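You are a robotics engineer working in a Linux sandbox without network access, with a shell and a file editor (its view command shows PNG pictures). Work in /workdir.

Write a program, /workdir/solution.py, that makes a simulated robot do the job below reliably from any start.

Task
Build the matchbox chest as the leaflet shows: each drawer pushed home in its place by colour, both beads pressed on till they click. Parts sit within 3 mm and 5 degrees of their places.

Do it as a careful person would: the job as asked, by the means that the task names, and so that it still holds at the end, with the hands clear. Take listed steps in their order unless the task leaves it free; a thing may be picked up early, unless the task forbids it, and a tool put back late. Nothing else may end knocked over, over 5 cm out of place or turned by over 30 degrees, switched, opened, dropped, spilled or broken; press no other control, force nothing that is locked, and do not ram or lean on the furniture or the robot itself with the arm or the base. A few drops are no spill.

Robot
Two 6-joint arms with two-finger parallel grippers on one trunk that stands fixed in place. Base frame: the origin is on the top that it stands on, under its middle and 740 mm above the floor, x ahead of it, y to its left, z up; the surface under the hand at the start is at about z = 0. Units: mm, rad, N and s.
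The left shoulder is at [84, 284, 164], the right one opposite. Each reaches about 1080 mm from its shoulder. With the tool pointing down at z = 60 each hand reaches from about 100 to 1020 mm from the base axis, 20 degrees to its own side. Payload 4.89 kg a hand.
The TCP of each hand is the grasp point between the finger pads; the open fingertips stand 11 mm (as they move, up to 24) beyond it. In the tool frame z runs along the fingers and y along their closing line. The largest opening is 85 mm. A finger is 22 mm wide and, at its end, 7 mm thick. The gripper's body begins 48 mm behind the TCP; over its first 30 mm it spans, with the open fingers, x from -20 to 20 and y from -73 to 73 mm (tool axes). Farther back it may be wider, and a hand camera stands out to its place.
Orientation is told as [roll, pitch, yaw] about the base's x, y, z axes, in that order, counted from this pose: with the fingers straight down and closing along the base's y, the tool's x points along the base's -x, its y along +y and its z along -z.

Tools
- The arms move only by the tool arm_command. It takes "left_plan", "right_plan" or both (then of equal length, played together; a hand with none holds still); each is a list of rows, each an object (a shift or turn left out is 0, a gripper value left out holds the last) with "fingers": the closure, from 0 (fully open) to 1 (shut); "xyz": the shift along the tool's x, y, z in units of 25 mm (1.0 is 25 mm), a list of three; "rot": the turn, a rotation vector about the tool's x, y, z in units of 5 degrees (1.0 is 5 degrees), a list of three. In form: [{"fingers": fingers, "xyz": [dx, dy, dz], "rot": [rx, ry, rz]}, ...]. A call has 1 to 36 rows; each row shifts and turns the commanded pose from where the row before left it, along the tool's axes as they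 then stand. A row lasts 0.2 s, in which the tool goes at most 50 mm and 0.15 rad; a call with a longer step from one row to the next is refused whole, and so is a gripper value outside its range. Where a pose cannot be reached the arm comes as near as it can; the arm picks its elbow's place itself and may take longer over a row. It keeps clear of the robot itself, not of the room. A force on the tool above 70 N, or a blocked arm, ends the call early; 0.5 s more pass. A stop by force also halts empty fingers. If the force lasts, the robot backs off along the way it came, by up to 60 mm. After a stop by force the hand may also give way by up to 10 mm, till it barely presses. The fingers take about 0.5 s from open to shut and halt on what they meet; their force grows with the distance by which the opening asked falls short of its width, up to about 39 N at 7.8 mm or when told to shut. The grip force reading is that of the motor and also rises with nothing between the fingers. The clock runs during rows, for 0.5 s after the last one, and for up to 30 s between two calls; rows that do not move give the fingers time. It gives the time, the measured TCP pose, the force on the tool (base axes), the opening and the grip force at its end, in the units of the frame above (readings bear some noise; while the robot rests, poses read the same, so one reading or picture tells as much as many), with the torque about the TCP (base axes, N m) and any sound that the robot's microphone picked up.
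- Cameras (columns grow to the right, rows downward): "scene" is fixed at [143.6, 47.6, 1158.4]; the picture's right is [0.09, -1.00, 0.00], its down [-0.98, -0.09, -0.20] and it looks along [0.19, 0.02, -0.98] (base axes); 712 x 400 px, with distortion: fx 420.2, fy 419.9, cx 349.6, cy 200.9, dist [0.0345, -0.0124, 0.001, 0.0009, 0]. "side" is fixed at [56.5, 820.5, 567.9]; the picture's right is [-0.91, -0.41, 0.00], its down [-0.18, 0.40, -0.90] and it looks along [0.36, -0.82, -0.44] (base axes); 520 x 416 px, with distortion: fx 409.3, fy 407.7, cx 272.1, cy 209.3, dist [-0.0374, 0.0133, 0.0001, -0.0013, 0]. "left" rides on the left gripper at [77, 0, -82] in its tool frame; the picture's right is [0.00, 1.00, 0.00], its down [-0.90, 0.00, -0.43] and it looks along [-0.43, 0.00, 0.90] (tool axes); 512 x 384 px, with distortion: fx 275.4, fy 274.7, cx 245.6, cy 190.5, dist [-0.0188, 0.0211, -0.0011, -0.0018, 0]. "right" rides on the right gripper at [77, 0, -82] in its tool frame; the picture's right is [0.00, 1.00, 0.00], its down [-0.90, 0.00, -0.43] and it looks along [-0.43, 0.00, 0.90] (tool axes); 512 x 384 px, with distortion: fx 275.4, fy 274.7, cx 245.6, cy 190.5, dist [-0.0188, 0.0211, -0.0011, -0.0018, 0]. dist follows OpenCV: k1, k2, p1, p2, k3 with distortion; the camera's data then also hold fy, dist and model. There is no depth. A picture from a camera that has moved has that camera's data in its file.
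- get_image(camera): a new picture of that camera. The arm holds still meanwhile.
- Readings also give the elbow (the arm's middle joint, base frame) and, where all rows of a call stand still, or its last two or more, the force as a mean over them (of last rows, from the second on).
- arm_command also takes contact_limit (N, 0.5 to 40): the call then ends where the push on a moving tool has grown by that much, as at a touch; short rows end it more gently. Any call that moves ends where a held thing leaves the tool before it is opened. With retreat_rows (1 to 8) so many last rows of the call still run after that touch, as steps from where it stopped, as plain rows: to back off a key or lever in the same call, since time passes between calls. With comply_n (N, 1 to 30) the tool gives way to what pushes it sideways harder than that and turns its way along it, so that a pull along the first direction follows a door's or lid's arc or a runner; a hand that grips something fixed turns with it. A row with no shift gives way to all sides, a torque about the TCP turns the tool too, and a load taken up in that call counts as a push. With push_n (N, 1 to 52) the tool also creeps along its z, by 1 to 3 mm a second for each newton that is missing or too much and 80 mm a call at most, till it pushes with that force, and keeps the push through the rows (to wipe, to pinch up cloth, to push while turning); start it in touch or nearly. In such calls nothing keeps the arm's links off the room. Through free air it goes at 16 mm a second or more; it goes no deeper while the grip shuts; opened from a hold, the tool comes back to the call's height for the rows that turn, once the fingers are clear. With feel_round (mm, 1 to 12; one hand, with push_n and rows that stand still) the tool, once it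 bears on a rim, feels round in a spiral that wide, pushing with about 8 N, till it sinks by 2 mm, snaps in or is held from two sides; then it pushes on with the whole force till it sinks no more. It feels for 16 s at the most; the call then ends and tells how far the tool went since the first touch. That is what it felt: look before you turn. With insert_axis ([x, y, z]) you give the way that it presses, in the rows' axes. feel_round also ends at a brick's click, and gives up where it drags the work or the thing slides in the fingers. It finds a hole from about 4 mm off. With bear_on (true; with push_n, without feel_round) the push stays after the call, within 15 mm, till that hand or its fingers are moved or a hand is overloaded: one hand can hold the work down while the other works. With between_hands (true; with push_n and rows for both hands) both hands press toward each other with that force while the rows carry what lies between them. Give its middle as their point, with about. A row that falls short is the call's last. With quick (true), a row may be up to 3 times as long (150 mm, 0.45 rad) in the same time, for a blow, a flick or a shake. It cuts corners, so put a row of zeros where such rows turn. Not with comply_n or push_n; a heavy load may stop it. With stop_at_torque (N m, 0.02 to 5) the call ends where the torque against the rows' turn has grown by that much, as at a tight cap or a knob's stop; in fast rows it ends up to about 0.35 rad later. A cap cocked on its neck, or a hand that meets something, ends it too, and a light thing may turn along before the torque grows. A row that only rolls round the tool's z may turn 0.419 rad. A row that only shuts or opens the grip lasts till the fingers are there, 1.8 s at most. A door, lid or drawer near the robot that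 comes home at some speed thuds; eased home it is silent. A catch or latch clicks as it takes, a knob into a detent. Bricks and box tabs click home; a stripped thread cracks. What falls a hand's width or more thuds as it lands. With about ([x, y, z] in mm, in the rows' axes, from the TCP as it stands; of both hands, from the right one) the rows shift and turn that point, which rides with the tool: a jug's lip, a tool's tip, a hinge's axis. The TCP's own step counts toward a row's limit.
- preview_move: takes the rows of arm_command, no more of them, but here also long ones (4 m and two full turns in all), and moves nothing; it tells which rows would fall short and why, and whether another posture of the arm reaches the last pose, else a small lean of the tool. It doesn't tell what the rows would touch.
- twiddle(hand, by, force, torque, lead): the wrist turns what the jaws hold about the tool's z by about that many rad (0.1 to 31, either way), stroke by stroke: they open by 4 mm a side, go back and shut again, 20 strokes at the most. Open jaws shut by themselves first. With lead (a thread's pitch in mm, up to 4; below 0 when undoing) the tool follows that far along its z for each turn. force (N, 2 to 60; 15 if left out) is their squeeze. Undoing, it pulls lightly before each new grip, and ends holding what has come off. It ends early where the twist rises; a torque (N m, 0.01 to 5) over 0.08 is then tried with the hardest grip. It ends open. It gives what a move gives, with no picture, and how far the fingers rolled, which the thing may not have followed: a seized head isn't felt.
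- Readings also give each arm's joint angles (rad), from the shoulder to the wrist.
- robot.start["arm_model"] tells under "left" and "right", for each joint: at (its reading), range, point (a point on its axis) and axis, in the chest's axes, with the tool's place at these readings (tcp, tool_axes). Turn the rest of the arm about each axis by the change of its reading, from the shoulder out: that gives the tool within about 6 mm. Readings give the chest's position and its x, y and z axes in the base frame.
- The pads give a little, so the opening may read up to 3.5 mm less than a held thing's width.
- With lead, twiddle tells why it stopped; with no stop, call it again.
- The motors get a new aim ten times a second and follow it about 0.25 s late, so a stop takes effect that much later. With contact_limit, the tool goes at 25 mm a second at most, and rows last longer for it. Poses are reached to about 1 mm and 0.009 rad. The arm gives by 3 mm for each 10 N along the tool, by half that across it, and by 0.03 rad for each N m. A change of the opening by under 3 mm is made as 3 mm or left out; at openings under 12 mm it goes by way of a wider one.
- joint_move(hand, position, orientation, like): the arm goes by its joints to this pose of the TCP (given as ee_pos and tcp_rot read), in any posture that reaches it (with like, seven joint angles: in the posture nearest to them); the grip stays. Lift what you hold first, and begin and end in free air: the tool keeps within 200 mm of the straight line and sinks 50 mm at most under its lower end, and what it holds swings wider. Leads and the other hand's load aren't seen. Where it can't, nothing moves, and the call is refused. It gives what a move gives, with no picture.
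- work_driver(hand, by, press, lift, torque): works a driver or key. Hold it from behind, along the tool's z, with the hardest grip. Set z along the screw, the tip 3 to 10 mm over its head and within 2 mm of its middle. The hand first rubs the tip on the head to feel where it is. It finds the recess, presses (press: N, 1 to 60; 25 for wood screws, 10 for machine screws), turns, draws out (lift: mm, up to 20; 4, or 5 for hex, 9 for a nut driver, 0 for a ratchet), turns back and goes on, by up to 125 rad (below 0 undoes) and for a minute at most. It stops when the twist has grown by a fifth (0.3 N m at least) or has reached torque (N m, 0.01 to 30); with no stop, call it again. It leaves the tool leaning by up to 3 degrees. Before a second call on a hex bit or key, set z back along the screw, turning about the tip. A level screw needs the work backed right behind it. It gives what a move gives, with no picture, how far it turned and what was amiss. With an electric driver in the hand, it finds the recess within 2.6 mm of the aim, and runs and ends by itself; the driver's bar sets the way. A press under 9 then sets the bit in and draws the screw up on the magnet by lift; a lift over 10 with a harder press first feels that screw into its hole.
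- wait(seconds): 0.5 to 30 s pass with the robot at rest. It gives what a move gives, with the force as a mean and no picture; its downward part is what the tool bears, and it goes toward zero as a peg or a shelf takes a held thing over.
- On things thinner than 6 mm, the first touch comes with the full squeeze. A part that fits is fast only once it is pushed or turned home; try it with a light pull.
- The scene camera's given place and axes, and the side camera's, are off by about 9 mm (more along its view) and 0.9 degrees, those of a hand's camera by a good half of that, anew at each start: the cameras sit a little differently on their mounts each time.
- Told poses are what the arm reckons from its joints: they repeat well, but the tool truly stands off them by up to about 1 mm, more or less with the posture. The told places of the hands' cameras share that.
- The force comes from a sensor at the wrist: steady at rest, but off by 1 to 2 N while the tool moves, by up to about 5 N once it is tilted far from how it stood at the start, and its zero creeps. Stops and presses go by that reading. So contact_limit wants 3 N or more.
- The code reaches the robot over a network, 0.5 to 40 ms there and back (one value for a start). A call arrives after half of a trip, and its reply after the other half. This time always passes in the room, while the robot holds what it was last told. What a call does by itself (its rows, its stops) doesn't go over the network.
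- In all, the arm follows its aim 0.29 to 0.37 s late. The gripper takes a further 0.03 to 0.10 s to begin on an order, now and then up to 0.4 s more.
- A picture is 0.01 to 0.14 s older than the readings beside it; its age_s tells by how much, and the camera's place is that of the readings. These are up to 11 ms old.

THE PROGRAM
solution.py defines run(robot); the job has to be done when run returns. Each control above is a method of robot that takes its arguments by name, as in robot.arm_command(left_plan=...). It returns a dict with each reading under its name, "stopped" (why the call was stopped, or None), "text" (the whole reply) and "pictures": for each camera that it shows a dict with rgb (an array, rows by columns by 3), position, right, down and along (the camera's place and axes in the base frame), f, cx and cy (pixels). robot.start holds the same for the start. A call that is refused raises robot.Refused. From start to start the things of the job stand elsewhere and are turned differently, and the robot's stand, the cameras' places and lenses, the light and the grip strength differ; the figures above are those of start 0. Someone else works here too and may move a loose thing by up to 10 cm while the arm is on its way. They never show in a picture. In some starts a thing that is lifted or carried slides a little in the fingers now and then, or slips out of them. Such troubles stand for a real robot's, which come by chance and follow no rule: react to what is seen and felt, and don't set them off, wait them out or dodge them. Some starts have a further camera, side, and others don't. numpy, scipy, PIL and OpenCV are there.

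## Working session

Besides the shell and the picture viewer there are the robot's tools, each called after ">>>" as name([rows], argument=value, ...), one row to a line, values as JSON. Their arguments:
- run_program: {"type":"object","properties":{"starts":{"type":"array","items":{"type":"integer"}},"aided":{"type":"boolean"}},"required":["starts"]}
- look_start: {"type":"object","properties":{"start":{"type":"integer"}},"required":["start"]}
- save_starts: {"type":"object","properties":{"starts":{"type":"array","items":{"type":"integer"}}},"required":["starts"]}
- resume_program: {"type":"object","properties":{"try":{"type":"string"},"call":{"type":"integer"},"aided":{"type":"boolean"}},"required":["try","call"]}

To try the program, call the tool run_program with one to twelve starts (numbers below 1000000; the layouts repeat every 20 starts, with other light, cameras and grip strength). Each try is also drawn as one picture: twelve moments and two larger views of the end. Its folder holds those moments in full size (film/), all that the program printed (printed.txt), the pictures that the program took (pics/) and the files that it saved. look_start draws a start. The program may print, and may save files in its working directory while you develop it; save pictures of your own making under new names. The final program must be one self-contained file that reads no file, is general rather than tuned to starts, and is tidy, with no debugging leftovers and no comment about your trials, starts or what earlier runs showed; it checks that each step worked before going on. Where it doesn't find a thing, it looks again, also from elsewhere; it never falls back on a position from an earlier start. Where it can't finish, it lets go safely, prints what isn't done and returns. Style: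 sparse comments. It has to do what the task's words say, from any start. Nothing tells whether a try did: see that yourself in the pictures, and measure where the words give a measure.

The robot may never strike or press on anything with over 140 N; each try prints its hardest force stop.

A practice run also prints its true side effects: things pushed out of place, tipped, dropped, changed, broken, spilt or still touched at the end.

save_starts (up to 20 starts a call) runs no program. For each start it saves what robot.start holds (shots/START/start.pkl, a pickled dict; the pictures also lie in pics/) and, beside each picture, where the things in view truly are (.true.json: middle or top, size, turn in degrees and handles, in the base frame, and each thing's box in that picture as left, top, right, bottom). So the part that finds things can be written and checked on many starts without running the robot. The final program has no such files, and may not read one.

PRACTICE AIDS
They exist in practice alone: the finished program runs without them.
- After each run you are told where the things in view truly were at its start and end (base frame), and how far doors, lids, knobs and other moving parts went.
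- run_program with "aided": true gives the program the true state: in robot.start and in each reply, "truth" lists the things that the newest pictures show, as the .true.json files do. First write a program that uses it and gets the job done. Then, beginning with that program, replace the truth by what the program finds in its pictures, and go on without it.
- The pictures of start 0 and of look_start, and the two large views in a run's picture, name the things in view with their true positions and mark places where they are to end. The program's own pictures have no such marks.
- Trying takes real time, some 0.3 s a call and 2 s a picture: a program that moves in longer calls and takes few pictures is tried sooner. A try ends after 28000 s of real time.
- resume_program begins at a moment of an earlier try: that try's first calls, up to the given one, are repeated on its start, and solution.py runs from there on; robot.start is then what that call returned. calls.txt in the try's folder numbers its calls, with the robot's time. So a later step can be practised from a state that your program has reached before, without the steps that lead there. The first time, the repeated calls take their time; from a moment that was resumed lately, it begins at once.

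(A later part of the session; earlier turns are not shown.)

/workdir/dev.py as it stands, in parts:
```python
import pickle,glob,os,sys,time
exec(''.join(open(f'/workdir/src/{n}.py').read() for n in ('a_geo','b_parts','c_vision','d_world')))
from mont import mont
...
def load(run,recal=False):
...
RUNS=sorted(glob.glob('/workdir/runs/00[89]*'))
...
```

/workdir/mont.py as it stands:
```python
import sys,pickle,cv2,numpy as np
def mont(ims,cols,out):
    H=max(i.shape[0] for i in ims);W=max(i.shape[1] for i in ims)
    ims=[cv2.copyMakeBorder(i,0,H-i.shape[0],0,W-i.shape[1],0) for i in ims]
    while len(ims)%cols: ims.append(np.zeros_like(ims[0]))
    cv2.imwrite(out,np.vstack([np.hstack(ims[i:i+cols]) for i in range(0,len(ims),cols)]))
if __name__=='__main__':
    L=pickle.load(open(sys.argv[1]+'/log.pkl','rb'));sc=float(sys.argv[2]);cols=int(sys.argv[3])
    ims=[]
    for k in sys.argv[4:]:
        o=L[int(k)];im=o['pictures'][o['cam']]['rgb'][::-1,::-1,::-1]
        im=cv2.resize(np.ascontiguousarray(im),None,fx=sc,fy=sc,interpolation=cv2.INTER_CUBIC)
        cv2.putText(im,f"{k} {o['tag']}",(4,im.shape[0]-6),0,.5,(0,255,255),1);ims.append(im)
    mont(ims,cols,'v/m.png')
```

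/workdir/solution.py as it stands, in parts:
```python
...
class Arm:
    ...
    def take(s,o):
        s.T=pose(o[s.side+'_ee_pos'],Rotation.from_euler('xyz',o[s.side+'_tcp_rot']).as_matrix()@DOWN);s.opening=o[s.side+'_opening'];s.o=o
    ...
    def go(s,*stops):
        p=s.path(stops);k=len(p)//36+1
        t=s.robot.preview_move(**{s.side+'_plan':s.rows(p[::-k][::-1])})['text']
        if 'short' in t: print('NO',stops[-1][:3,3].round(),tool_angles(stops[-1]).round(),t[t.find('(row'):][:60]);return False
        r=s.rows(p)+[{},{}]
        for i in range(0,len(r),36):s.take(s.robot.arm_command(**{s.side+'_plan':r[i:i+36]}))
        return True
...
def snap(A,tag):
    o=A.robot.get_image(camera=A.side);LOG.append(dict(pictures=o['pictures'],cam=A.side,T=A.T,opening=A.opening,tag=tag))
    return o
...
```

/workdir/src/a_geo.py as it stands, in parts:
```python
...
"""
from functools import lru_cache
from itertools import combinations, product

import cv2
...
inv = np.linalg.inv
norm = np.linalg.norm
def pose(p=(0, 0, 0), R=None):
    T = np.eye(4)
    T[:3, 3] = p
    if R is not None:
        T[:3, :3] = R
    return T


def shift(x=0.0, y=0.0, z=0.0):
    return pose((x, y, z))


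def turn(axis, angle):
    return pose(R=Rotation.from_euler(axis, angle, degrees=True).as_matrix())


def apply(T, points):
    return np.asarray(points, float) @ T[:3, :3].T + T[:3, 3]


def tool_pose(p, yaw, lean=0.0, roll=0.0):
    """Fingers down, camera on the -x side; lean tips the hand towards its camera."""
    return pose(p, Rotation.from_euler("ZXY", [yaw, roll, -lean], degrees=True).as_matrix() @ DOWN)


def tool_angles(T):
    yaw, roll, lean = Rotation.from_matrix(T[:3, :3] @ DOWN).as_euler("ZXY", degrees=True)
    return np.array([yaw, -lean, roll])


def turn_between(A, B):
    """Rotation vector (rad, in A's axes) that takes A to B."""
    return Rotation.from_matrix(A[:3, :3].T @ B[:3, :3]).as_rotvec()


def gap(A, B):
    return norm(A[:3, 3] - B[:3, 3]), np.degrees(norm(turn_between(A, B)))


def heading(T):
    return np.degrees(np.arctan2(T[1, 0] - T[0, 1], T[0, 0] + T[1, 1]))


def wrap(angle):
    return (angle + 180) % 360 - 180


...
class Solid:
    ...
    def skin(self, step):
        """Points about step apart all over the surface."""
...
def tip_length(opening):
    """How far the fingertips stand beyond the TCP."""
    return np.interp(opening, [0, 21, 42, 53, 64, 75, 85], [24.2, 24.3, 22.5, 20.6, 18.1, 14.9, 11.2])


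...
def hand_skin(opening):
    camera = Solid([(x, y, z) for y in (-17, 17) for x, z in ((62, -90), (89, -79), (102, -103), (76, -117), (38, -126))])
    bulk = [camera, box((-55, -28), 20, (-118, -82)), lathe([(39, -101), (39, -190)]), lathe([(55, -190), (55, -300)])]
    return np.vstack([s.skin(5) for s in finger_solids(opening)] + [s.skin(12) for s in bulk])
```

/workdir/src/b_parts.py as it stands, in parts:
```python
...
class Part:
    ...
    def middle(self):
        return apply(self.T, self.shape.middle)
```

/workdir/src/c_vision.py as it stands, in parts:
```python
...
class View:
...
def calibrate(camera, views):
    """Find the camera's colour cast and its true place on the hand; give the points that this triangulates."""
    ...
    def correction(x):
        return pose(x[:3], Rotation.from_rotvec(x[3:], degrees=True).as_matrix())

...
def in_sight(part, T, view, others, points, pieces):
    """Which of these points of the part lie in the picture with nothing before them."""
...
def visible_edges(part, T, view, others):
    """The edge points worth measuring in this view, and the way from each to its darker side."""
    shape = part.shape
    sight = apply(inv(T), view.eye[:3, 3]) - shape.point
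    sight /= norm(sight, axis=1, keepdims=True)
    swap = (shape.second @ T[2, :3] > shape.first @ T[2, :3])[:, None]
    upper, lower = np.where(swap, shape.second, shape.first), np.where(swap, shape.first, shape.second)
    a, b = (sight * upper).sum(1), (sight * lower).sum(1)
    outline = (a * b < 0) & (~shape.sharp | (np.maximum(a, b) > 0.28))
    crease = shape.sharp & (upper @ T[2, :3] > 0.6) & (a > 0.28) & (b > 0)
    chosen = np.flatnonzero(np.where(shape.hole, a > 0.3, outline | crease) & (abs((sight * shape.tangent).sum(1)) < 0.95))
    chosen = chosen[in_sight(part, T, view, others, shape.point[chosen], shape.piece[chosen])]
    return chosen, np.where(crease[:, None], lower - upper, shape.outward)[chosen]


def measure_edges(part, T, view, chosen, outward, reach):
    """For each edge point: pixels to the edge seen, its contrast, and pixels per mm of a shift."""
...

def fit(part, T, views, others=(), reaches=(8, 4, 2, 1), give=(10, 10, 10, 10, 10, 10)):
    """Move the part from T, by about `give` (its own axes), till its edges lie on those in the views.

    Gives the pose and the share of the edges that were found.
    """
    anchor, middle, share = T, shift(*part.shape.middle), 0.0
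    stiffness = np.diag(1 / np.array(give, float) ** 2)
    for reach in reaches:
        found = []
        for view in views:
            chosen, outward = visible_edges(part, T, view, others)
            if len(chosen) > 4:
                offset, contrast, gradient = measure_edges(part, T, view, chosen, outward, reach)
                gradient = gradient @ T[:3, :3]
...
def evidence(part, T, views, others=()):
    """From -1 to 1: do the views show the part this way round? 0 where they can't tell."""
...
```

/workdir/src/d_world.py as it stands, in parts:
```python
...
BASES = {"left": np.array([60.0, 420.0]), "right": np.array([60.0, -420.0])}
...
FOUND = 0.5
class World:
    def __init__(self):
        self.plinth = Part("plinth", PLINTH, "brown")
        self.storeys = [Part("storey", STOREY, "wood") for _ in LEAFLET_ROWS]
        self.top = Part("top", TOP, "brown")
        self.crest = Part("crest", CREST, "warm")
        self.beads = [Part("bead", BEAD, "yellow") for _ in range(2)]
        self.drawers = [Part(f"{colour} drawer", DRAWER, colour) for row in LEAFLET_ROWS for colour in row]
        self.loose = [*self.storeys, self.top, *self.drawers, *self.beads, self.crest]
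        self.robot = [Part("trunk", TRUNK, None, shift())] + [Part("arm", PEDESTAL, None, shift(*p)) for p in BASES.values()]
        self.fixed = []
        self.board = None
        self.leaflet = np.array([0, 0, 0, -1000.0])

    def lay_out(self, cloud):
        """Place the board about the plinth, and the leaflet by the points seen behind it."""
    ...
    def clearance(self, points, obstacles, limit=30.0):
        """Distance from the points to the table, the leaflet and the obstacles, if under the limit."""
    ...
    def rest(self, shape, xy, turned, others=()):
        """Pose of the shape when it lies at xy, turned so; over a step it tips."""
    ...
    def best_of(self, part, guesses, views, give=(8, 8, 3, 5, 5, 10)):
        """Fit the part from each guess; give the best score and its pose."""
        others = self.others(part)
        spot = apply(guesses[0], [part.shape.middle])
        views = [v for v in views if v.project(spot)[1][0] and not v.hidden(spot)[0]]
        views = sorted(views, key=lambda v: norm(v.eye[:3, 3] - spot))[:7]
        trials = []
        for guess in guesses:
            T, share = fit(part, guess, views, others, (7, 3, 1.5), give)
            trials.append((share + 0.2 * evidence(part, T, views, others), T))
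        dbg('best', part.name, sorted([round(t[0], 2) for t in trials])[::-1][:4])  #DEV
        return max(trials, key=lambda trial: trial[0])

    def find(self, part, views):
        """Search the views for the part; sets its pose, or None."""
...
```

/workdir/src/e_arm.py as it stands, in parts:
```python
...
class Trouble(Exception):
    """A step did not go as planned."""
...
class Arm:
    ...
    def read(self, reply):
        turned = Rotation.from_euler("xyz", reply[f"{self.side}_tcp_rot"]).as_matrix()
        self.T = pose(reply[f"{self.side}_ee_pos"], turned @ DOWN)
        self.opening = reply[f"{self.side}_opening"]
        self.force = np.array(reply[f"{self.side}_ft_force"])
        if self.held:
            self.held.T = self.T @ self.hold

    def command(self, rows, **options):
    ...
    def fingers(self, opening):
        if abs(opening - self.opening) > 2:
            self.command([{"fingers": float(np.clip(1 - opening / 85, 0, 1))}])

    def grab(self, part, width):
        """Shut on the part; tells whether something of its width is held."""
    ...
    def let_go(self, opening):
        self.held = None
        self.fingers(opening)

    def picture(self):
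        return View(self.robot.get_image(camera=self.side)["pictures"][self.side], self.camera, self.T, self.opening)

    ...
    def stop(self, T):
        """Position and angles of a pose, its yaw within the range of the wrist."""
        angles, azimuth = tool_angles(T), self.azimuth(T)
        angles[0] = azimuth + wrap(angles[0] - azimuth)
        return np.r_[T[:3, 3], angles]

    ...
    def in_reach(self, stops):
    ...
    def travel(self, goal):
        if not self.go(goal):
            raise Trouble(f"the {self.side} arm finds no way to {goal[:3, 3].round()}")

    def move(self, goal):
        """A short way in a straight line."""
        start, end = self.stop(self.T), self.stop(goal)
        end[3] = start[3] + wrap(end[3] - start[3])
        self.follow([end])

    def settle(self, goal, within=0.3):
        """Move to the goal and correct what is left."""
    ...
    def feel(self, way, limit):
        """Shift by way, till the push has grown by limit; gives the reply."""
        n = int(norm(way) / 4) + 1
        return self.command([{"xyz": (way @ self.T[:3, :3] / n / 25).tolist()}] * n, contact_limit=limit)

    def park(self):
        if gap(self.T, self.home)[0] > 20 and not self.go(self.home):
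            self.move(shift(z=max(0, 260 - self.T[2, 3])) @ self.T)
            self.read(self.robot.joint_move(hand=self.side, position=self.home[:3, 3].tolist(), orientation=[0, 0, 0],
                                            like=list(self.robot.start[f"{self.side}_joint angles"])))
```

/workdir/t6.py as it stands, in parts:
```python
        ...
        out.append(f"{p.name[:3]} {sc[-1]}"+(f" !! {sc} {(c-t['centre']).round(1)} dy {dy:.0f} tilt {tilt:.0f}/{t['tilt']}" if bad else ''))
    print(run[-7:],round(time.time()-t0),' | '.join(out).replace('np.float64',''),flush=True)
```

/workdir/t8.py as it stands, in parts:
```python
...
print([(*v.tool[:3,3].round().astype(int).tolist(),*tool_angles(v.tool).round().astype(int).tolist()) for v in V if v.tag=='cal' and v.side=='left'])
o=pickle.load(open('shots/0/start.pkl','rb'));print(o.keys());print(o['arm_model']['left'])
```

```bash
cd /workdir; python3 - <<'E'
s=open('src/c_vision.py').read()
s=s.replace("give=(10, 10, 10, 10, 10, 10)):","give=(10, 10, 10, 10, 10, 10), anchor=None):")
s=s.replace("anchor, middle, share = T, shift(*part.shape.middle), 0.0","anchor, middle, share = T if anchor is None else anchor, shift(*part.shape.middle), 0.0")
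s=s.replace("""    chosen = chosen[in_sight(part, T, view, others, shape.point[chosen], shape.piece[chosen])]
""","""    chosen = chosen[in_sight(part, T, view, others, shape.point[chosen], shape.piece[chosen])]
    for other in others if part.placed else ():
        if other.placed and other.shape in (STOREY, TOP):
            chosen = chosen[other.shape.solids[0].distance(apply(inv(other.T) @ T, shape.point[chosen])) > 1.5]
""")
open('src/c_vision.py','w').write(s)
s=open('src/d_world.py').read()
s=s.replace("trials.append((share + 0.2 * evidence(part, T, views, others), T))","upside_down = part.shape is DRAWER and T[2, 2] < -0.5\n            trials.append((share + 0.2 * evidence(part, T, views, others) - 0.15 * upside_down, T))")
open('src/d_world.py','w').write(s)
s=open('src/a_geo.py').read()
s=s.replace("[s.skin(12) for s in bulk])","[s.skin(step) for s, step in zip(bulk, (6, 8, 12, 20))])")
s=s.replace("from itertools import combinations, product","from collections import namedtuple\nfrom itertools import combinations, product").replace("from functools import lru_cache\nfrom collections import namedtuple\n","from collections import namedtuple\nfrom functools import lru_cache\n")
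open('src/a_geo.py','w').write(s)
E
cat > src/f_grips.py <<'E'


# ---------------------------------------------------------------- grips and seats

Grip = namedtuple("Grip", "cost tool width")  # tool: the hand's pose in the part's axes
Seat = namedtuple("Seat", "name support offset")
Fitting = namedtuple("Fitting", "way entry releases spins")  # distances from home, against the way in
Plan = namedtuple("Plan", "arm start grip opening goal")


def grips(point, width, yaws, leans, depths, sides=(0,), cost=0.0):
    """Fingertips by depth past the point and by side beside it; the first of each choice is liked best."""
    found = []
    for (i, yaw), lean, (j, depth), side in product(enumerate(yaws), leans, enumerate(depths), sides):
        tool = tool_pose(point, yaw, lean) @ shift(side, 0, depth - tip_length(width))
        found.append(Grip(cost + i + abs(lean - leans[0]) / 10 + j + abs(side) / (width / 4), tool, width))
    return found


ALL_ROUND = [0, *(s * a for a in range(15, 181, 15) for s in (1, -1))][:-1]
GRIPS = {
    STOREY: grips((0, 0, 13.5), 58, (-90, 90), (0, 12, -12, 25, -25, 40, -40), (4, -3), (0, 15, -15, 30, -30)),
    TOP: grips((0, 0, 4.5), 59, (-90, 90), (0, 12, -12, 25, -25), (2, -0.5, -3), (0, 15, -15, 30, -30)),
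    CREST: grips((0, 0, 26), 5.2, (-90, 90), (0, 15, -15, 30, -30), (7,)),
    BEAD: grips((0, 0, 7), 16, (0, 180), ALL_ROUND, (4, 2), (0, 3, -3, 5, -5)),
    DRAWER: grips((-21, 0, 10), 46.4, (0,), (20, 10, 30, 0, 40), (4, 1))
    + grips((0, 0, 10), 46.4, (0, 180), ALL_ROUND, (5, 0), (0, 12, -12), 5)
    + grips((-5.3, 0, 10), 63.9, (90, -90), ALL_ROUND, (5, 1), (0,), 7),
}
FITTINGS = {
    STOREY: Fitting(-Z, None, (0,), (0,)),
    TOP: Fitting(-Z, None, (0,), (0,)),
    CREST: Fitting(-Z, 11, (0,), (0, 180)),
    BEAD: Fitting(-Z, 15, (2, 3.5, 5), range(0, 360, 30)),
    DRAWER: Fitting(X, 58, range(18, 31, 2), (0,)),
}
DRAWER_HOME = -2.0
E
cat > src/g_task.py <<'E'


# ---------------------------------------------------------------- the job

LENS = np.array([77.0, 0, -82])
SURVEY = ((338, 200, 320, 0, -20, 0), (338, -50, 320, 0, -20, 0), (298, 50, 272, -80, -15, 0), (366, 18, 185, -85, 5, 0),
          (385, -83, 190, -40, -20, 0), (291, -30, 170, 0, 22, 0), (340, -99, 175, 0, 0, 20), (339, 59, 175, 0, 0, -20),
          (385, -57, 190, 40, -20, 0), (362, -97, 185, 80, 5, 0), (327, 100, 270, 70, -15, 0), (318, 230, 230, 0, 0, 0))


def aimed(eye, target, yaw):
    """Tool pose that has the camera at eye and the target just under the fingertips in its picture."""
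    d = (target - eye) @ turn("z", yaw)[:3, :3] / norm(target - eye)
    T = tool_pose((0, 0, 0), yaw, np.degrees(np.arcsin(d[0])) - 18, np.degrees(np.arctan2(d[1], -d[2])))
    T[:3, 3] = eye - apply(T, LENS)
    return T


class Builder:
    def __init__(self, robot):
        self.robot = robot
        self.world = World()
        self.left, self.right = self.arms = [Arm(robot, side, self.world) for side in ("left", "right")]
        self.inspected = None

    def use(self, arm):
        for other in self.arms:
            if other is not arm:
                other.park()
        return arm

    def nearest(self, point):
        """Both arms, the one on the point's side first."""
        return self.arms if point[1] > self.world.board[1, 3] + 60 else self.arms[::-1]

    # ---- looking

    def tour(self, arm):
        self.use(arm).fingers(85)
        views = []
        for x, y, z, yaw, lean, roll in SURVEY:
            if arm.go(tool_pose((x, arm.sign * (y + 90) - 90, z), arm.sign * yaw, lean, arm.sign * roll)):
                views.append(arm.picture())
        return views

    def survey(self):
        world = self.world
        for arm in self.arms:
            arm.move(shift(min(0, 380 - arm.T[0, 3])) @ arm.T)
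        views, cloud = [], []
        for arm in (self.right, self.left):
            views.append(self.tour(arm))
            cloud.append(calibrate(arm.camera, views[-1]))
            dbg('cal', arm.side, arm.camera.correction[:3, 3].round(1), len(cloud[-1]))  #DEV
        views = views[0] + views[1]
        if not world.find(world.plinth, views) and not world.find(world.plinth, self.tour(self.right)):
            raise Trouble("the plinth is not to be seen")
        world.lay_out(np.vstack(cloud))
        for part in world.loose:
            world.find(part, views)
            dbg('found', part)  #DEV

    def look(self, arm, target, azimuth, elevation, distance):
        """A picture of the target from that side, if the hand can get there."""
        eye = target + distance * turn("yz", (-elevation, azimuth))[:3, 0]
        now = tool_angles(arm.T)[0]

        def effort(T):
            yaw, lean, roll = tool_angles(T)
            return np.hypot(lean, roll) + 0.12 * abs(wrap(yaw - now))

        poses = sorted((aimed(eye, target, yaw) for yaw in range(0, 360, 30)), key=effort)
        for T in [T for T in poses if arm.clearance(T) > 15 and T[2, 3] < 350][:3]:
            if arm.go(T):
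                return arm.picture()
        return None

    def search(self, part, near=None):
        """Find a part anew: from above where it was, then everywhere."""
        world, part.T = self.world, None
        if near is not None:
            arm = self.use(self.nearest(near)[0])
            arm.fingers(85)
            target = np.array([np.clip(near[0], 200, 440), near[1], 20])
            views = [self.look(arm, target, azimuth, 66, 340) for azimuth in (180, 90, 0, -90)]
            if world.find(part, [view for view in views if view]):
                return
        views = self.tour(self.left) + self.tour(self.right)
        for part.tumbled in (part.tumbled, True):
            if world.find(part, views):
                return
        raise Trouble(f"a {part.name} is not to be seen")

    def strays(self, views):
        """Loose parts that should show in the views and don't."""
        lost = []
        for part in self.world.others():
            others = self.world.others(part)
            near = [v for v in views if not part.placed and norm(v.eye[:3, 3] - part.middle) < 300
                    and len(visible_edges(part, part.T, v, others)[0]) > (20 if part.shape is BEAD else 50)]
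            if near and fit(part, part.T, near, others, (3, 1.5), (2, 2, 2, 3, 3, 3))[1] < 0.25:
                lost.append(part)
        return lost

    def examine(self, arm, part):
        """Look at a part closely from several sides, to know just how it lies; False if it is gone."""
        world, shape = self.world, part.shape
        elevation, distance = {BEAD: (52, 150), STOREY: (50, 220), TOP: (62, 220)}.get(shape, (60, 190))
        facing = heading(part.T) if shape is not BEAD else 0
        self.use(arm).fingers(85)
        views = []
        for extra, azimuth in product((0, 14), (180, 0, 90, -90) if shape is not BEAD else (0, 180, 90, -90)):
            view = self.look(arm, part.middle, facing + azimuth, elevation + extra, distance + 4 * extra)
            views += [view] if view else []
            if len(views) >= (4 if shape is BEAD else 2):
                if shape is CREST or len(views) > 4 or abs(evidence(part, part.T, views, world.others(part))) > 0.25 or shape is BEAD:
                    break
        if not views:
            raise Trouble(f"the {part.name} can't be looked at")
        if shape is BEAD:
            guesses = [world.rest(shape, part.middle[:2], turned, world.others(part)) for turns in shape.rests for turned in turns]
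        else:
            up = "xyz"[np.argmax(abs(part.T[2, :3]))]
            turns = [turn(up, angle) for angle in range(0, 360, {DRAWER: 90, CREST: 360}.get(shape, 180))]
            if part.tumbled and shape is DRAWER:
                turns += [turned @ turn("x", 180) for turned in turns]
            guesses = [part.T @ shift(*shape.middle) @ turned @ shift(*-shape.middle) for turned in turns]
        score, T = world.best_of(part, guesses, views)
        found = score > (0.4 if shape is CREST else FOUND)
        if found:
            part.T = self.level_bead(part, T, views) if shape is BEAD else T
        dbg('examined', part, round(score, 2), len(views))  #DEV
        lost = [other for other in self.strays(views) if other is not part] + [part] * (not found)
        self.recover(lost)
        return not lost

    def recover(self, lost):
        places = [part.middle for part in lost]
        for part in lost:
            dbg('lost', part)  #DEV
            part.T = None
        for part, place in zip(lost, places):
            self.search(part, place)
            dbg('found again', part)  #DEV

    def level_bead(self, part, T, views):
        """The bead's pose on one of the faces on which it can rest, with its y axis level."""
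        axis = T[:3, 2]
        tip = min((0, 90, 139, 180), key=lambda tip: abs(tip - np.degrees(np.arccos(axis[2]))))
        yaw = np.degrees(np.arctan2(axis[1], axis[0])) if 0 < tip < 180 else 0
        T = shift(*apply(T, BEAD.middle)) @ turn("yz", (tip, yaw)) @ shift(*-BEAD.middle)
        return fit(part, T, views, self.world.others(part), (1.5, 1), (3, 3, 3, 0.01, 0.01, 0.01))[0]

    def inspect(self, arm, tool, target):
        """Measure the chest anew from both sides, with the hand turned as it will work there."""
        self.use(arm).fingers(85)
        views = []
        for side in (-70, 70, 0):
            for distance in (150, 180, 210, 250):
                T = pose((0, 0, 0), tool[:3, :3])
                T[:3, 3] = target - apply(T, LENS + distance * np.array([-0.33, 0, 0.94]) + side * distance / 180 * Y)
                if arm.clearance(T) > 15 and arm.go(T):
                    views.append(arm.picture())
                    break
        self.refit(views, 2.0)
        self.inspected = arm, tool, target
        return views

    def refit(self, views, give):
        for part in self.world.others():
            if part.placed and part.shape in (PLINTH, STOREY, TOP):
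                T, share = fit(part, part.T, views, self.world.others(part), (3, 1.5, 1), (give, give, give / 2, 0.15, 0.15, give / 2))
                dbg('refit', part.name, (T - part.T)[:3, 3].round(2), round(heading(T), 2), round(share, 2))  #DEV
                if share > 0.3:
                    part.T = T

    # ---- planning

    def takes(self, arm, part, T):
        """Grips, the best first, with which the hand fits round the part when it lies at T."""
        spins = range(0, 180, 30) if part.shape is BEAD else (0,)
        options = []
        for spin, grip in product(spins, GRIPS[part.shape]):
            start = T @ turn("z", spin)
            tool = start @ grip.tool
            lean = np.degrees(np.arccos(-tool[2, 2]))
            if lean < 52 and abs(tool[2, 1]) < 0.45:
                twist = abs(arm.stop(tool)[3] - arm.azimuth(tool))
                if twist < 168:
                    options.append((grip.cost + max(0, lean - 25) / 5 + twist / 300, start, grip, tool))
        lying_at, part.T = part.T, T
        fitting = []
        for cost, start, grip, tool in options:
            for spare in (7, 4):
                room = arm.clearance(tool, grip.width + 2 * spare)
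                if room > 2.4 and all(arm.clearance(tool @ shift(z=-back), grip.width + 2 * spare) > 2.4 for back in (12, 28, 45)):
                    tight = self.world.clearance(apply(tool, hand_skin(round(grip.width + 2 * spare))), self.world.others(part))
                    fitting.append((cost + (spare < 7), start, grip, grip.width + 2 * spare))
                    break
        part.T = lying_at
        return [option[1:] for option in sorted(fitting, key=lambda option: option[0])]

    def release(self, arm, part, home, tool, width):
        """How far short of home the hand has to let go; None if it can't put the part in."""
        fitting = FITTINGS[part.shape]
        for short in fitting.releases:
            T = home @ shift(*-short * fitting.way) @ tool
            if T[2, 2] < 0.05 and min(arm.clearance(T, opening, part) for opening in (width, width + 9)) > 2.2:
                return short
        return None

    def reaches(self, arm, *tools):
        """Can the arm come down to each of these poses in turn?"""
        stops = []
        for tool in tools:
            hover = tool @ shift(z=-45)
            high = shift(z=max(0, 200 - hover[2, 3])) @ hover
            stops += [arm.stop(T) for T in (high, hover, tool @ shift(z=3), hover, high)]
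        return arm.in_reach(stops)

    def direct(self, arm, part, T, seat, previews=12):
        """A plan to take the part from T straight to its seat."""
        fitting, home = FITTINGS[part.shape], seat.support.T @ seat.offset
        for start, grip, opening in self.takes(arm, part, T):
            goals = sorted((home @ turn("z", spin) for spin in fitting.spins),
                           key=lambda goal: abs(tool_angles(goal @ grip.tool)[0] + 60 * arm.sign * (grip.tool[2, 2] > -0.6)))
            tools = []
            for goal in goals:
                short = self.release(arm, part, goal, grip.tool, grip.width)
                if short is not None:
                    tools.append((goal, goal @ shift(*-short * fitting.way) @ grip.tool))
            if tools and self.reaches(arm, start @ grip.tool):
                for goal, tool in tools:
                    if self.reaches(arm, start @ grip.tool, tool):
                        return Plan(arm, start, grip, opening, inv(home) @ goal)
            previews -= bool(tools)
            if not previews:
                break
        return None

    def free_spot(self, arm, part):
        """The place on the board, in easy reach, that is farthest from all else."""
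        world = self.world
        spots = apply(world.board, list(product(range(-125, 31, 10), range(-330, 331, 10), (0,))))
        spots = spots[norm(spots[:, :2] - BASES[arm.side], axis=1) > 330]
        things = world.others(part) + world.fixed[3:]
        room = np.min([np.min(norm(spots[:, None, :2] - apply(t.T, t.shape.skin[::3])[:, :2], axis=2), 1) - 40 * t.placed for t in things], 0)
        return spots[np.argmax(np.minimum(room, 130) - 0.03 * norm(spots - part.middle, axis=1)), :2]

    def staged(self, arm, part, seat):
        """A plan to put the part down where, or turned so that, it is better to take."""
        world, shape = self.world, part.shape
        spot = self.free_spot(arm, part)
        takes = self.takes(arm, part, part.T)
        unreached = set()
        for tipped in (shift(), turn("y", 90), turn("y", -90), turn("x", 90), turn("x", -90)):
            if tipped[2, 2] < 1 and part.T[2, 2] > -0.5:
                break
            yaws = (0, 30, -30, 60, -60, 90, -90) + (135, -135, 180) * (tipped[2, 2] < 1 or shape is BEAD)
            goals = [world.rest(shape, spot, turn("z", yaw) @ tipped) for yaw in yaws]
            for k, (start, grip, opening) in enumerate(takes):
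                for goal in goals:
                    tool = goal @ grip.tool
                    if k in unreached or len(unreached) > 25 or tool[2, 2] > -0.6 or abs(tool[2, 1]) > 0.1:
                        continue
                    if min(arm.clearance(tool, o, part) for o in (grip.width, opening)) < 2.4:
                        continue
                    if not self.reaches(arm, start @ grip.tool):
                        unreached.add(k)
                    elif self.reaches(arm, start @ grip.tool, tool):
                        return Plan(arm, start, grip, opening, goal)
        return None

    # ---- handling

    def pick(self, part, plan):
        """Take the part; False if it has been moved meanwhile."""
        arm, grip, world = self.use(plan.arm), plan.grip, self.world
        part.T = plan.start
        arm.fingers(85)
        arm.travel(part.T @ grip.tool @ shift(z=-45))
        view = arm.picture()
        turning = 0.3 if part.shape is BEAD else 1.0
        T, share = fit(part, part.T, [view], world.others(part), (5, 2, 1), (1.5, 1.5, 0.7, 0.5 * turning, 0.5 * turning, 2 * turning))
        dbg('hover', part.name, (T - part.T)[:3, 3].round(2), np.round(gap(T, part.T), 2), round(share, 2))  #DEV
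        lost = [other for other in self.strays([view]) if other is not part]
        if lost or share < 0.35:
            self.recover(lost + [part] * (share < 0.35))
            return False
        part.T = T
        tool = T @ grip.tool
        arm.fingers(plan.opening)
        arm.settle(tool @ shift(z=-30), 0.4)
        arm.feel(tool[:3, 3] - arm.T[:3, 3], 5)
        arm.command([{}, {}])
        miss = apply(inv(arm.T), tool[:3, 3])
        dbg('down', miss.round(2), arm.force)  #DEV
        if norm(miss) < 2.5 and arm.grab(part, grip.width):
            arm.hold = arm.first_hold = shift(miss[0], 0, miss[2]) @ inv(grip.tool)
            arm.width = grip.width
            arm.move(shift(z=35) @ arm.T)
            return True
        dbg('not gripped', arm.opening)  #DEV
        arm.fingers(plan.opening)
        arm.move(arm.T @ shift(z=-50))
        return False

    def look_in_hand(self, arm):
        """Measure how the part sits between the fingers."""
        part, view = arm.held, arm.picture()
        closing = abs(arm.hold[1, :3]) > 0.7
        give = np.r_[np.where(closing, 0.7, 1.5), np.where(closing, 1.5, 0.4)]
        T, share = fit(part, part.T, [view], (), (5, 2, 1, 1), give, arm.T @ arm.first_hold)
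        d = inv(arm.first_hold) @ inv(arm.T) @ T  #DEV
        dbg('in hand', part.name, (apply(d, part.shape.middle) - part.shape.middle).round(2), np.degrees(turn_between(np.eye(4), d)).round(2), round(share, 2))  #DEV
        if share > 0.3:
            arm.hold, part.T = inv(arm.T) @ T, T
        return view

    def withdraw(self, arm, spare=4.5):
        arm.let_go(min(85, arm.opening + 2 * spare + 1))
        arm.move(arm.T @ shift(z=-45))

    def put_down(self, arm, goal):
        arm.travel(shift(z=25) @ goal @ inv(arm.hold))
        self.look_in_hand(arm)
        arm.settle(shift(z=10) @ goal @ inv(arm.hold), 0.5)
        arm.feel(-12 * Z, 4)
        self.withdraw(arm)

    def insert(self, arm, part, seat, spin):
        """Bring the held part to its seat and slide it in as far as the fingers allow."""
        fitting = FITTINGS[part.shape]
        entry = fitting.entry or POST_TOP - seat.offset[2, 3] + 5
        across = np.cross(fitting.way, Y)

        def home():
            return seat.support.T @ seat.offset @ spin

        way = (seat.support.T @ seat.offset)[:3, :3] @ fitting.way
        arm.travel(shift(*-way * (entry + 14)) @ home() @ inv(arm.hold))
        for nudge in ((0, 0), (0, 0), (1, 0), (-1, 0), (0, 1), (0, -1)):
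            arm.settle(shift(*-way * entry) @ home() @ inv(arm.hold), 0.5)
            self.look_in_hand(arm)
            short = self.release(arm, part, home(), inv(arm.hold), arm.width) if False else None
            held, arm.held = arm.held, None
            short = self.release(arm, part, home(), inv(arm.hold), arm.width)
            arm.held = held
            short = fitting.releases[-1] if short is None else short
            aside = 0.8 * (nudge[0] * across + nudge[1] * Y)
            arm.settle(shift(*aside - way * entry + 0.8 * Z * (part.shape is DRAWER)) @ home() @ inv(arm.hold), 0.25)
            arm.feel(way * (entry - short + (part.shape is not DRAWER)), 5)
            arm.command([{}, {}])
            left = (home() - part.T)[:3, 3] @ way
            dbg('insert', part.name, nudge, 'left', round(left, 2), 'short', short, (part.T - home())[:3, 3].round(2), arm.force)  #DEV
            if left < short + 1.5:
                return True
            arm.move(shift(*-way * (entry - left)) @ arm.T)
        return False

    def press_bead(self, arm, part, seat):
        """Press the bead on with the shut fingertips till it clicks."""
        top = apply(seat.support.T @ seat.offset, 16 * Z)
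        above = tool_pose(top + (tip_length(0) + 25) * Z, 0)
        arm.travel(above)
        arm.fingers(0)
        arm.settle(shift(z=-16) @ above, 0.4)
        reply = arm.feel(-12 * Z, 6)
        dbg('touch', arm.T[2, 3] - tip_length(0) - top[2], arm.force)  #DEV
        clicked = False
        for force in (25, 38, 50):
            reply = arm.command([{}] * 6, push_n=force)
            dbg('press', force, arm.T[2, 3] - tip_length(0) - top[2], arm.force, reply['text'][-200:])  #DEV
            clicked = "snap" in reply["text"] or "click" in reply["text"]
            if clicked:
                break
        arm.move(shift(z=35) @ arm.T)
        return clicked

    def push_drawer(self, arm, part, seat):
        """Push the knob with the shut fingers till the drawer is home."""
        home = seat.support.T @ seat.offset
        way = home[:3, 0]
        pushing = home @ tool_pose((-37.3, 0, 10), 0, 10) @ shift(11, 0, 5 - tip_length(0))
        out = (home - part.T)[:3, 3] @ way + 8
        arm.travel(shift(*-way * (out + 10) + 30 * Z) @ pushing)
        arm.fingers(0)
        arm.settle(shift(*-way * out) @ pushing, 0.5)
        arm.feel(way * (out + 0), 4)
        arm.command([{}, {}])
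        dbg('pushed', (arm.T - pushing)[:3, 3].round(2), arm.force)  #DEV
        for _ in range(4):  #DEV
            arm.feel(way * 1, 4); arm.command([{}, {}]); dbg('pushed', (arm.T - pushing)[:3, 3].round(2), arm.force)  #DEV
        arm.move(shift(*-way * 15) @ arm.T)

    def target(self, part, seat):
        return apply(seat.support.T @ seat.offset, {STOREY: 20 * Z, TOP: 0 * Z, DRAWER: -27 * X}.get(part.shape, 0 * Z))

    def install(self, part, seat):
        """One go at putting the part in its seat."""
        arms = self.nearest(part.middle)
        if not self.examine(arms[0], part):
            return
        for arm in arms:
            plan = self.direct(self.use(arm), part, part.T, seat)
            if plan:
                break
            plan = self.staged(arm, part, seat)
            if plan:
                dbg('staging', tool_angles(plan.start @ plan.grip.tool).round(), tool_angles(plan.goal @ plan.grip.tool).round(), plan.goal[:3, 3].round())  #DEV
                if self.pick(part, plan):
                    self.put_down(arm, plan.goal)
                return
        else:
            raise Trouble(f"no grip is free on the {part.name}")
        tool = seat.support.T @ seat.offset @ plan.goal @ plan.grip.tool
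        dbg('plan', arm.side, 'cost', round(plan.grip.cost, 1), plan.opening, tool_angles(plan.start @ plan.grip.tool).round(), tool_angles(tool).round())  #DEV
        target = self.target(part, seat)
        if not (self.inspected and self.inspected[0] is arm and gap(self.inspected[1], tool)[1] < 25 and norm(self.inspected[2] - target) < 60):
            self.inspect(arm, tool, target)
        if not self.pick(part, plan):
            return
        self.inspected = None
        if not self.insert(arm, part, seat, plan.goal):
            self.put_down(arm, self.world.rest(part.shape, self.free_spot(arm, part), shift()))
            return
        self.withdraw(arm)
        part.placed = True
        if part.shape is BEAD:
            self.press_bead(arm, part, seat)
        if part.shape is DRAWER:
            self.push_drawer(arm, part, seat)
        part.T = seat.support.T @ seat.offset
        if part.shape is BEAD:
            tool = tool_pose((0, 0, 0), 0)
        views = self.inspect(arm, tool, target)
        if part.shape is DRAWER:
            T, share = fit(Part("front", DRAWER_FRONT, part.colour), part.T, views, (), (6, 3, 1.5, 1), (10, 1, 1, 0.3, 0.5, 0.5))
        else:
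            T, share = fit(part, part.T, views, self.world.others(part), (4, 2, 1), (3, 3, 3, 2, 2, 2))
        dbg('verify', part.name, (T - seat.support.T @ seat.offset)[:3, 3].round(2), round(gap(T, seat.support.T @ seat.offset)[1], 1), round(share, 2))  #DEV

    def build(self):
        world = self.world
        self.survey()
        steps = [(world.storeys, Seat(f"storey {k + 1}", world.plinth, shift(z=12 + 27 * k))) for k in range(3)]
        steps.append(([world.top], Seat("top", world.plinth, shift(z=93))))
        steps += [(world.beads, Seat("bead", world.plinth, shift(0, y, 102))) for y in (POST_Y, -POST_Y)]
        steps.append(([world.crest], Seat("crest", world.top, shift(18, 0, 1))))
        for row, colours in enumerate(LEAFLET_ROWS):
            for colour, y in zip(colours, (BAY_Y, -BAY_Y)):
                steps.append(([d for d in world.drawers if d.colour == colour], Seat(f"{colour} drawer", row, shift(DRAWER_HOME, y, 2.4))))
        for pool, seat in steps:
            if isinstance(seat.support, int):
                seat = seat._replace(support=sorted(world.storeys, key=lambda s: s.T[2, 3])[seat.support])
            dbg('=====', seat.name)  #DEV
            for attempt in range(5):
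                part = [p for p in pool if not p.placed][0]
                if part.T is None:
                    self.search(part)
                self.install(part, seat)
                if part.placed:
                    break
            else:
                raise Trouble(seat.name)
        for arm in self.arms:
            arm.park()


def run(robot):
    Builder(robot).build()
E
cat > src/z_dev.py <<'E'


import pickle, traceback, time, os
DEV = dict(log=[], calls=0, truth={}, b=None, t=0, lines=[])
def dbg(*a):
    out = []
    for x in a:
        if isinstance(x, Part):
            if x.T is None: x = f'{x.name} None'
            else:
                c = apply(x.T, (x.shape.corners.min(0) + x.shape.corners.max(0)) / 2)
                x = f"{x.name} {c.round(1)} y{wrap(heading(x.T) - 90):.0f} t{np.degrees(np.arccos(np.clip(x.T[2, 2], -1, 1))):.0f}"
        out.append(str(x).replace('np.float64', '').replace('\n', ' / '))
    DEV['lines'].append(f"[{DEV['calls']} {DEV['t']:.0f}s p{len(DEV['log'])}] " + ' '.join(out))
class Spy:
    def __init__(s, r): s.r = r; s.start = r.start; s.Refused = r.Refused
    def __getattr__(s, name):
        def call(**k):
            o = getattr(s.r, name)(**k); DEV['calls'] += 1; DEV['t'] = o.get('time_s', DEV['t'])
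            for l in o['text'].split('\n'):
                if 'heard' in l: dbg('HEARD', l[:120])
            if o.get('stopped') and 'as much as was asked' not in o['stopped']: dbg('STOPPED', o['stopped'][:160])
            if name == 'get_image':
                b = DEV['b']; arm = [a for a in b.arms if a.side == k['camera']][0]
                p = dict(o['pictures'][arm.side]); p['rgb'] = cv2.imencode('.webp', p['rgb'], [cv2.IMWRITE_WEBP_QUALITY, 101])[1]
                DEV['log'].append(dict(pic=p, cam=arm.side, T=arm.T, opening=arm.opening, held=b.world.loose.index(arm.held) if arm.held else None,
                    parts=[(q.T, q.placed) for q in [b.world.plinth] + b.world.loose], truth=o.get('truth'), call=DEV['calls'], first=getattr(arm, 'first_hold', None)))
            return o
        return call
_init = Builder.__init__
def _new(s, r): _init(s, r); DEV['b'] = s
Builder.__init__ = _new
_run = run
def run(robot):
    t0 = time.process_time()
    try: _run(Spy(robot))
    except Exception: dbg('CRASH', traceback.format_exc()[-900:]); print(DEV['lines'][-1])
    dbg('cpu', round(time.process_time() - t0))
    open('dbg.txt', 'w').write('\n'.join(DEV['lines']) + '\n')
    pickle.dump(dict(log=DEV['log'], cams={a.side: (a.camera.correction, a.camera.cast) for a in DEV['b'].arms}), open('log.pkl', 'wb'))
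E
cat > mk.sh <<'E'
#!/bin/bash
cd /workdir
if [ "$1" = final ]; then cat src/[a-g]_*.py | grep -v '#DEV' > solution.py; else cat src/[a-g]_*.py src/z_dev.py > solution.py; fi
python3 -c "import solution" && wc -l solution.py
E
chmod +x mk.sh; ./mk.sh; df -h /workdir | tail -1
```

```text
1377 solution.py
/dev/vda        252G  2.1G   80G   3% /
```

```bash
cd /workdir; python3 - <<'E'
s=open('src/g_task.py').read()
a=s.index('    def takes(');b=s.index('    def release(')
s=s[:a]+'''    def takes(self, arm, part):
        """Grips, the best first, with which the hand fits round the part as it lies."""
        options = []
        for spin, grip in product(range(0, 180, 30) if part.shape is BEAD else (0,), GRIPS[part.shape]):
            start = part.T @ turn("z", spin) if spin else part.T
            tool = start @ grip.tool
            lean = np.degrees(np.arccos(np.clip(-tool[2, 2], -1, 1)))
            if lean < 52 and abs(tool[2, 1]) < 0.45:
                twist = abs(arm.stop(tool)[3] - arm.azimuth(tool))
                cost = grip.cost + max(0, lean - 25) / 5 + twist / 300
                options += [(cost + k, start, grip, grip.width + spare) for k, spare in enumerate((14, 8)) if twist < 168]
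        for _, start, grip, opening in sorted(options, key=lambda option: option[0]):
            if all(arm.clearance(start @ grip.tool @ shift(z=-back), opening) > 2.4 for back in (0, 12, 28, 45)):
                yield start, grip, opening

'''+s[b:]
s=s.replace("def direct(self, arm, part, T, seat, previews=12):","def direct(self, arm, part, seat, previews=12):").replace("take the part from T straight","take the part straight")
s=s.replace("self.takes(arm, part, T):","self.takes(arm, part):").replace("takes = self.takes(arm, part, part.T)","takes = list(self.takes(arm, part))").replace("self.direct(self.use(arm), part, part.T, seat)","self.direct(self.use(arm), part, seat)")
s=s.replace("            short = self.release(arm, part, home(), inv(arm.hold), arm.width) if False else None\n","")
open('src/g_task.py','w').write(s)
s=open('dev.py').read().replace("for n in ('a_geo','b_parts','c_vision','d_world')))","for n in ('a_geo','b_parts','c_vision','d_world','e_arm','f_grips','g_task')))\ndef dbg(*a):pass");open('dev.py','w').write(s)
E
cat > t9.py <<'E'
from dev import *
class Stub:
    Refused=KeyError
    def __init__(s):s.start=pickle.load(open('shots/0/start.pkl','rb'))
    def preview_move(s,**k):return {'text':'ok'}
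for run in RUNS[int(sys.argv[1])::2]:
    V,cams=load(run);B=Builder(Stub());W=B.world;C=[v for v in V if v.tag=='cal']
    W.find(W.plinth,C);W.lay_out(np.vstack([c.cloud for c in cams.values()]));out=[]
    for p in W.loose:W.find(p,C)
    for b in W.beads:
        g=[v for v in V if v.tag=='bead' and norm(v.thing['centre']-b.middle)<8]
        sc,T=W.best_of(b,[W.rest(BEAD,b.middle[:2],t) for ts in BEAD.rests for t in ts],g);b.T=B.level_bead(b,T,g);out.append(f"bead {sc:.2f} {np.degrees(np.arccos(b.T[2,2])):.0f}/{g[0].thing['tilt']}")
    seats=[Seat('',W.plinth,shift(z=12+27*k)) for k in range(3)]+[Seat('',W.plinth,shift(z=93))]+[Seat('',W.plinth,shift(0,y,102)) for y in(POST_Y,-POST_Y)]+[Seat('',W.top,shift(18,0,1))]+[Seat('',W.storeys[k//2],shift(-2,25-50*(k%2),2.4)) for k in range(6)]
    for p,s in zip(W.storeys+[W.top]+W.beads+[W.crest]+W.drawers,seats):
        if p.T is None:out.append(p.name+' MISSING');continue
        t0=time.time();arm=B.nearest(p.middle)[0];pl=B.direct(arm,p,s);tag=''
        if not pl:pl=B.staged(arm,p,s);tag='STAGED '
        if pl:
            sh=B.release(arm,p,s.support.T@s.offset@pl.goal,pl.grip.tool,pl.grip.width) if not tag else None
            out.append(f"{p.name[:3]} {tag}{arm.side[0]} c{pl.grip.cost:.1f} l{tool_angles(pl.start@pl.grip.tool)[1]:.0f} r{sh}"+(f" {time.time()-t0:.0f}s" if time.time()-t0>1 else ''))
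        else:out.append(p.name+' NONE')
        p.T=s.support.T@s.offset;p.placed=True
    print(run[-7:],' | '.join(out),flush=True)
E
export OMP_NUM_THREADS=1 OPENBLAS_NUM_THREADS=1; python3 t9.py 0 & python3 t9.py 1; wait
```

```text
_start3 bead 0.89 0/90 | bead 0.91 0/0 | sto l c0.0 l-6 r0 | sto l c0.0 l-0 r0 | sto l c0.0 l-0 r0 | top l c0.0 l-0 r0 | bea r c0.0 l-0 r2 | bea r c0.0 l0 r2 | cre l c0.0 l0 r0 | blu r c0.0 l19 r20 | gre r c0.0 l20 r20 | red r c0.0 l19 r20 | blu r c2.0 l0 r30 | gre r c0.0 l19 r20 | red r c0.0 l20 r20
start15 bead 1.03 0/0 | bead 1.07 0/0 | sto l c1.0 l-0 r0 | sto l c0.0 l-0 r0 | sto l c0.0 l-0 r0 | top l c0.0 l0 r0 | bea r c0.0 l0 r2 | bea r c0.0 l0 r2 | cre l c0.0 l0 r0 | blu r c0.0 l19 r20 | gre r c0.0 l20 r20 | red r c0.0 l21 r20 | blu STAGED r c5.0 l-0 rNone 6s | gre r c0.0 l20 r20 | red r c0.0 l20 r20
_start5 bead 0.94 0/0 | bead 0.97 0/0 | sto l c1.2 l-7 r0 | sto l c0.0 l0 r0 | sto l c0.0 l-0 r0 | top l c0.0 l-8 r0 | bea r c0.0 l0 r2 | bea r c0.0 l-0 r2 | cre l c0.0 l0 r0 | blu r c0.0 l19 r20 | gre r c0.0 l20 r20 | red r c0.0 l18 r20 | blu r c0.0 l19 r20 | gre r c0.0 l20 r20 | red r c0.0 l20 r20
_start9 bead 0.90 0/0 | bead 0.86 0/90 | sto l c1.2 l-6 r0 | sto l c0.0 l-0 r0 | sto l c0.0 l-0 r0 | top l c0.0 l0 r0 | bea r c0.0 l0 r2 | bea r c0.8 l-0 r2 | cre l c0.0 l1 r0 | blu r c0.0 l19 r20 | gre r c0.0 l20 r20 | red r c0.0 l21 r20 | blu r c0.0 l20 r20 | gre r c0.0 l20 r20 | red r c0.0 l20 r20Traceback (most recent call last):
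  File "/workdir/t9.py", line 17, in <module>
    if not pl:pl=B.staged(arm,p,s);tag='STAGED '
                 ~~~~~~~~^^^^^^^^^
  File "<string>", line 1116, in staged
TypeError: can't multiply sequence by non-int of type 'numpy.bool'
```

```bash
cd /workdir; sed -i 's/(135, -135, 180) \* (tipped\[2, 2\] < 1 or shape is BEAD)/(135, -135, 180) * bool(tipped[2, 2] < 1 or shape is BEAD)/' src/g_task.py; cat > t10.py <<'E'
from dev import *
for run in RUNS[int(sys.argv[1])::2]:
    V,cams=load(run);W=World();groups={}
    for v in V:
        if v.tag=='bead':groups.setdefault(tuple(v.thing['centre']),[]).append(v)
    for c,g in groups.items():
        b=W.beads[0];res={}
        for ts in BEAD.rests:
            for t in ts:
                T,sh=fit(b,shift(*c)@t@shift(0,0,-8),g,(),(4,2,1),(3,3,3,.5,.5,.5) if abs(t[2,2])>.99 else (3,3,3,6,.5,6))
                r=[]
                for v in g:
                    ch,ow=visible_edges(b,T,v,());o,con,gr=measure_edges(b,T,v,ch,ow,1.5);k=~BEAD.hole[ch];r+=list((o/norm(gr,axis=1))[k])
                r=np.array(r);r-=np.median(r);e=np.sqrt(np.minimum(r*r,1).mean());tip=round(np.degrees(np.arccos(t[2,2])))
                if tip not in res or e<res[tip][0]:res[tip]=(round(float(e),2),round(float(sh),2),round(float(evidence(b,T,g)),2),round(np.degrees(np.arctan2(T[1,2],T[0,2]))))
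        print(run[-7:],g[0].thing['tilt'],g[0].thing['yaw'],res,flush=True)
E
export OMP_NUM_THREADS=1 OPENBLAS_NUM_THREADS=1; python3 t10.py 0 & python3 t10.py 1; wait
```

```text
_start3 90 94.0 {0: (0.54, 0.7, 0.86, 71), 180: (0.55, 0.4, -0.86, -113), 90: (0.34, 0.8, 0.0, 2), 139: (0.46, 0.42, -0.86, -149)}
start12 139 -2.0 {0: (0.54, 0.64, 0.86, 128), 180: (0.53, 0.37, -0.86, -48), 90: (0.47, 0.67, 0.0, -120), 139: (0.4, 0.69, 0.8, -98)}
_start3 0 -4.0 {0: (0.55, 0.71, 0.86, 172), 180: (0.54, 0.37, -0.86, -6), 90: (0.64, 0.58, 0.0, -90), 139: (0.61, 0.36, -0.86, 87)}
start12 0 149.0 {0: (0.36, 0.74, 0.86, -169), 180: (0.35, 0.43, -0.86, 12), 90: (0.54, 0.52, 0.0, 88), 139: (0.56, 0.31, -0.86, -88)}
start15 0 24.0 {0: (0.34, 0.89, 0.86, 162), 180: (0.33, 0.49, -0.86, -23), 90: (0.51, 0.65, 0.0, -119), 139: (0.51, 0.41, -0.86, -90)}
start10 0 -102.0 {0: (0.56, 0.69, 0.86, 175), 180: (0.55, 0.37, -0.86, -7), 90: (0.63, 0.47, 0.0, -150), 139: (0.63, 0.32, -0.86, -61)}
start15 0 40.0 {0: (0.25, 0.86, 0.86, 173), 180: (0.25, 0.51, -0.86, -9), 90: (0.52, 0.52, 0.0, -119), 139: (0.52, 0.32, -0.8, -151)}
start10 0 123.0 {0: (0.42, 0.74, 0.86, -180), 180: (0.4, 0.43, -0.86, -1), 90: (0.57, 0.49, 0.0, 27), 139: (0.58, 0.27, -0.86, -179)}
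_start5 0 -166.0 {0: (0.35, 0.87, 0.52, 125), 180: (0.35, 0.53, -0.64, 179), 90: (0.52, 0.61, 0.0, 90), 139: (0.55, 0.36, -0.86, 62)}
start17 0 -68.0 {0: (0.27, 0.86, 0.86, -173), 180: (0.27, 0.5, -0.86, 7), 90: (0.55, 0.5, 0.0, -117), 139: (0.51, 0.33, -0.86, -180)}
_start5 0 118.0 {0: (0.29, 0.89, 0.29, 141), 180: (0.29, 0.6, -0.29, -103), 90: (0.49, 0.62, 0.0, 91), 139: (0.52, 0.34, -0.8, -118)}
start17 0 65.0 {0: (0.29, 0.84, 0.84, 172), 180: (0.28, 0.49, -0.86, -7), 90: (0.53, 0.51, 0.0, -118), 139: (0.55, 0.33, -0.8, 149)}
_start9 0 78.0 {0: (0.5, 0.77, 0.86, -176), 180: (0.5, 0.43, -0.86, 0), 90: (0.61, 0.57, 0.0, 89), 139: (0.59, 0.35, -0.86, 86)}
_start7 90 90.0 {0: (0.57, 0.66, 0.86, -124), 180: (0.57, 0.38, -0.86, 59), 90: (0.35, 0.82, 0.0, 0), 139: (0.44, 0.42, -0.86, -177)}
_start9 90 -128.0 {0: (0.54, 0.69, 0.86, 16), 180: (0.53, 0.4, -0.85, -170), 90: (0.35, 0.72, 0.0, -38), 139: (0.49, 0.41, -0.8, 143)}
_start7 0 -44.0 {0: (0.33, 0.89, 0.86, 166), 180: (0.32, 0.52, -0.86, -15), 90: (0.5, 0.66, 0.0, 89), 139: (0.5, 0.35, -0.86, -118)}
```

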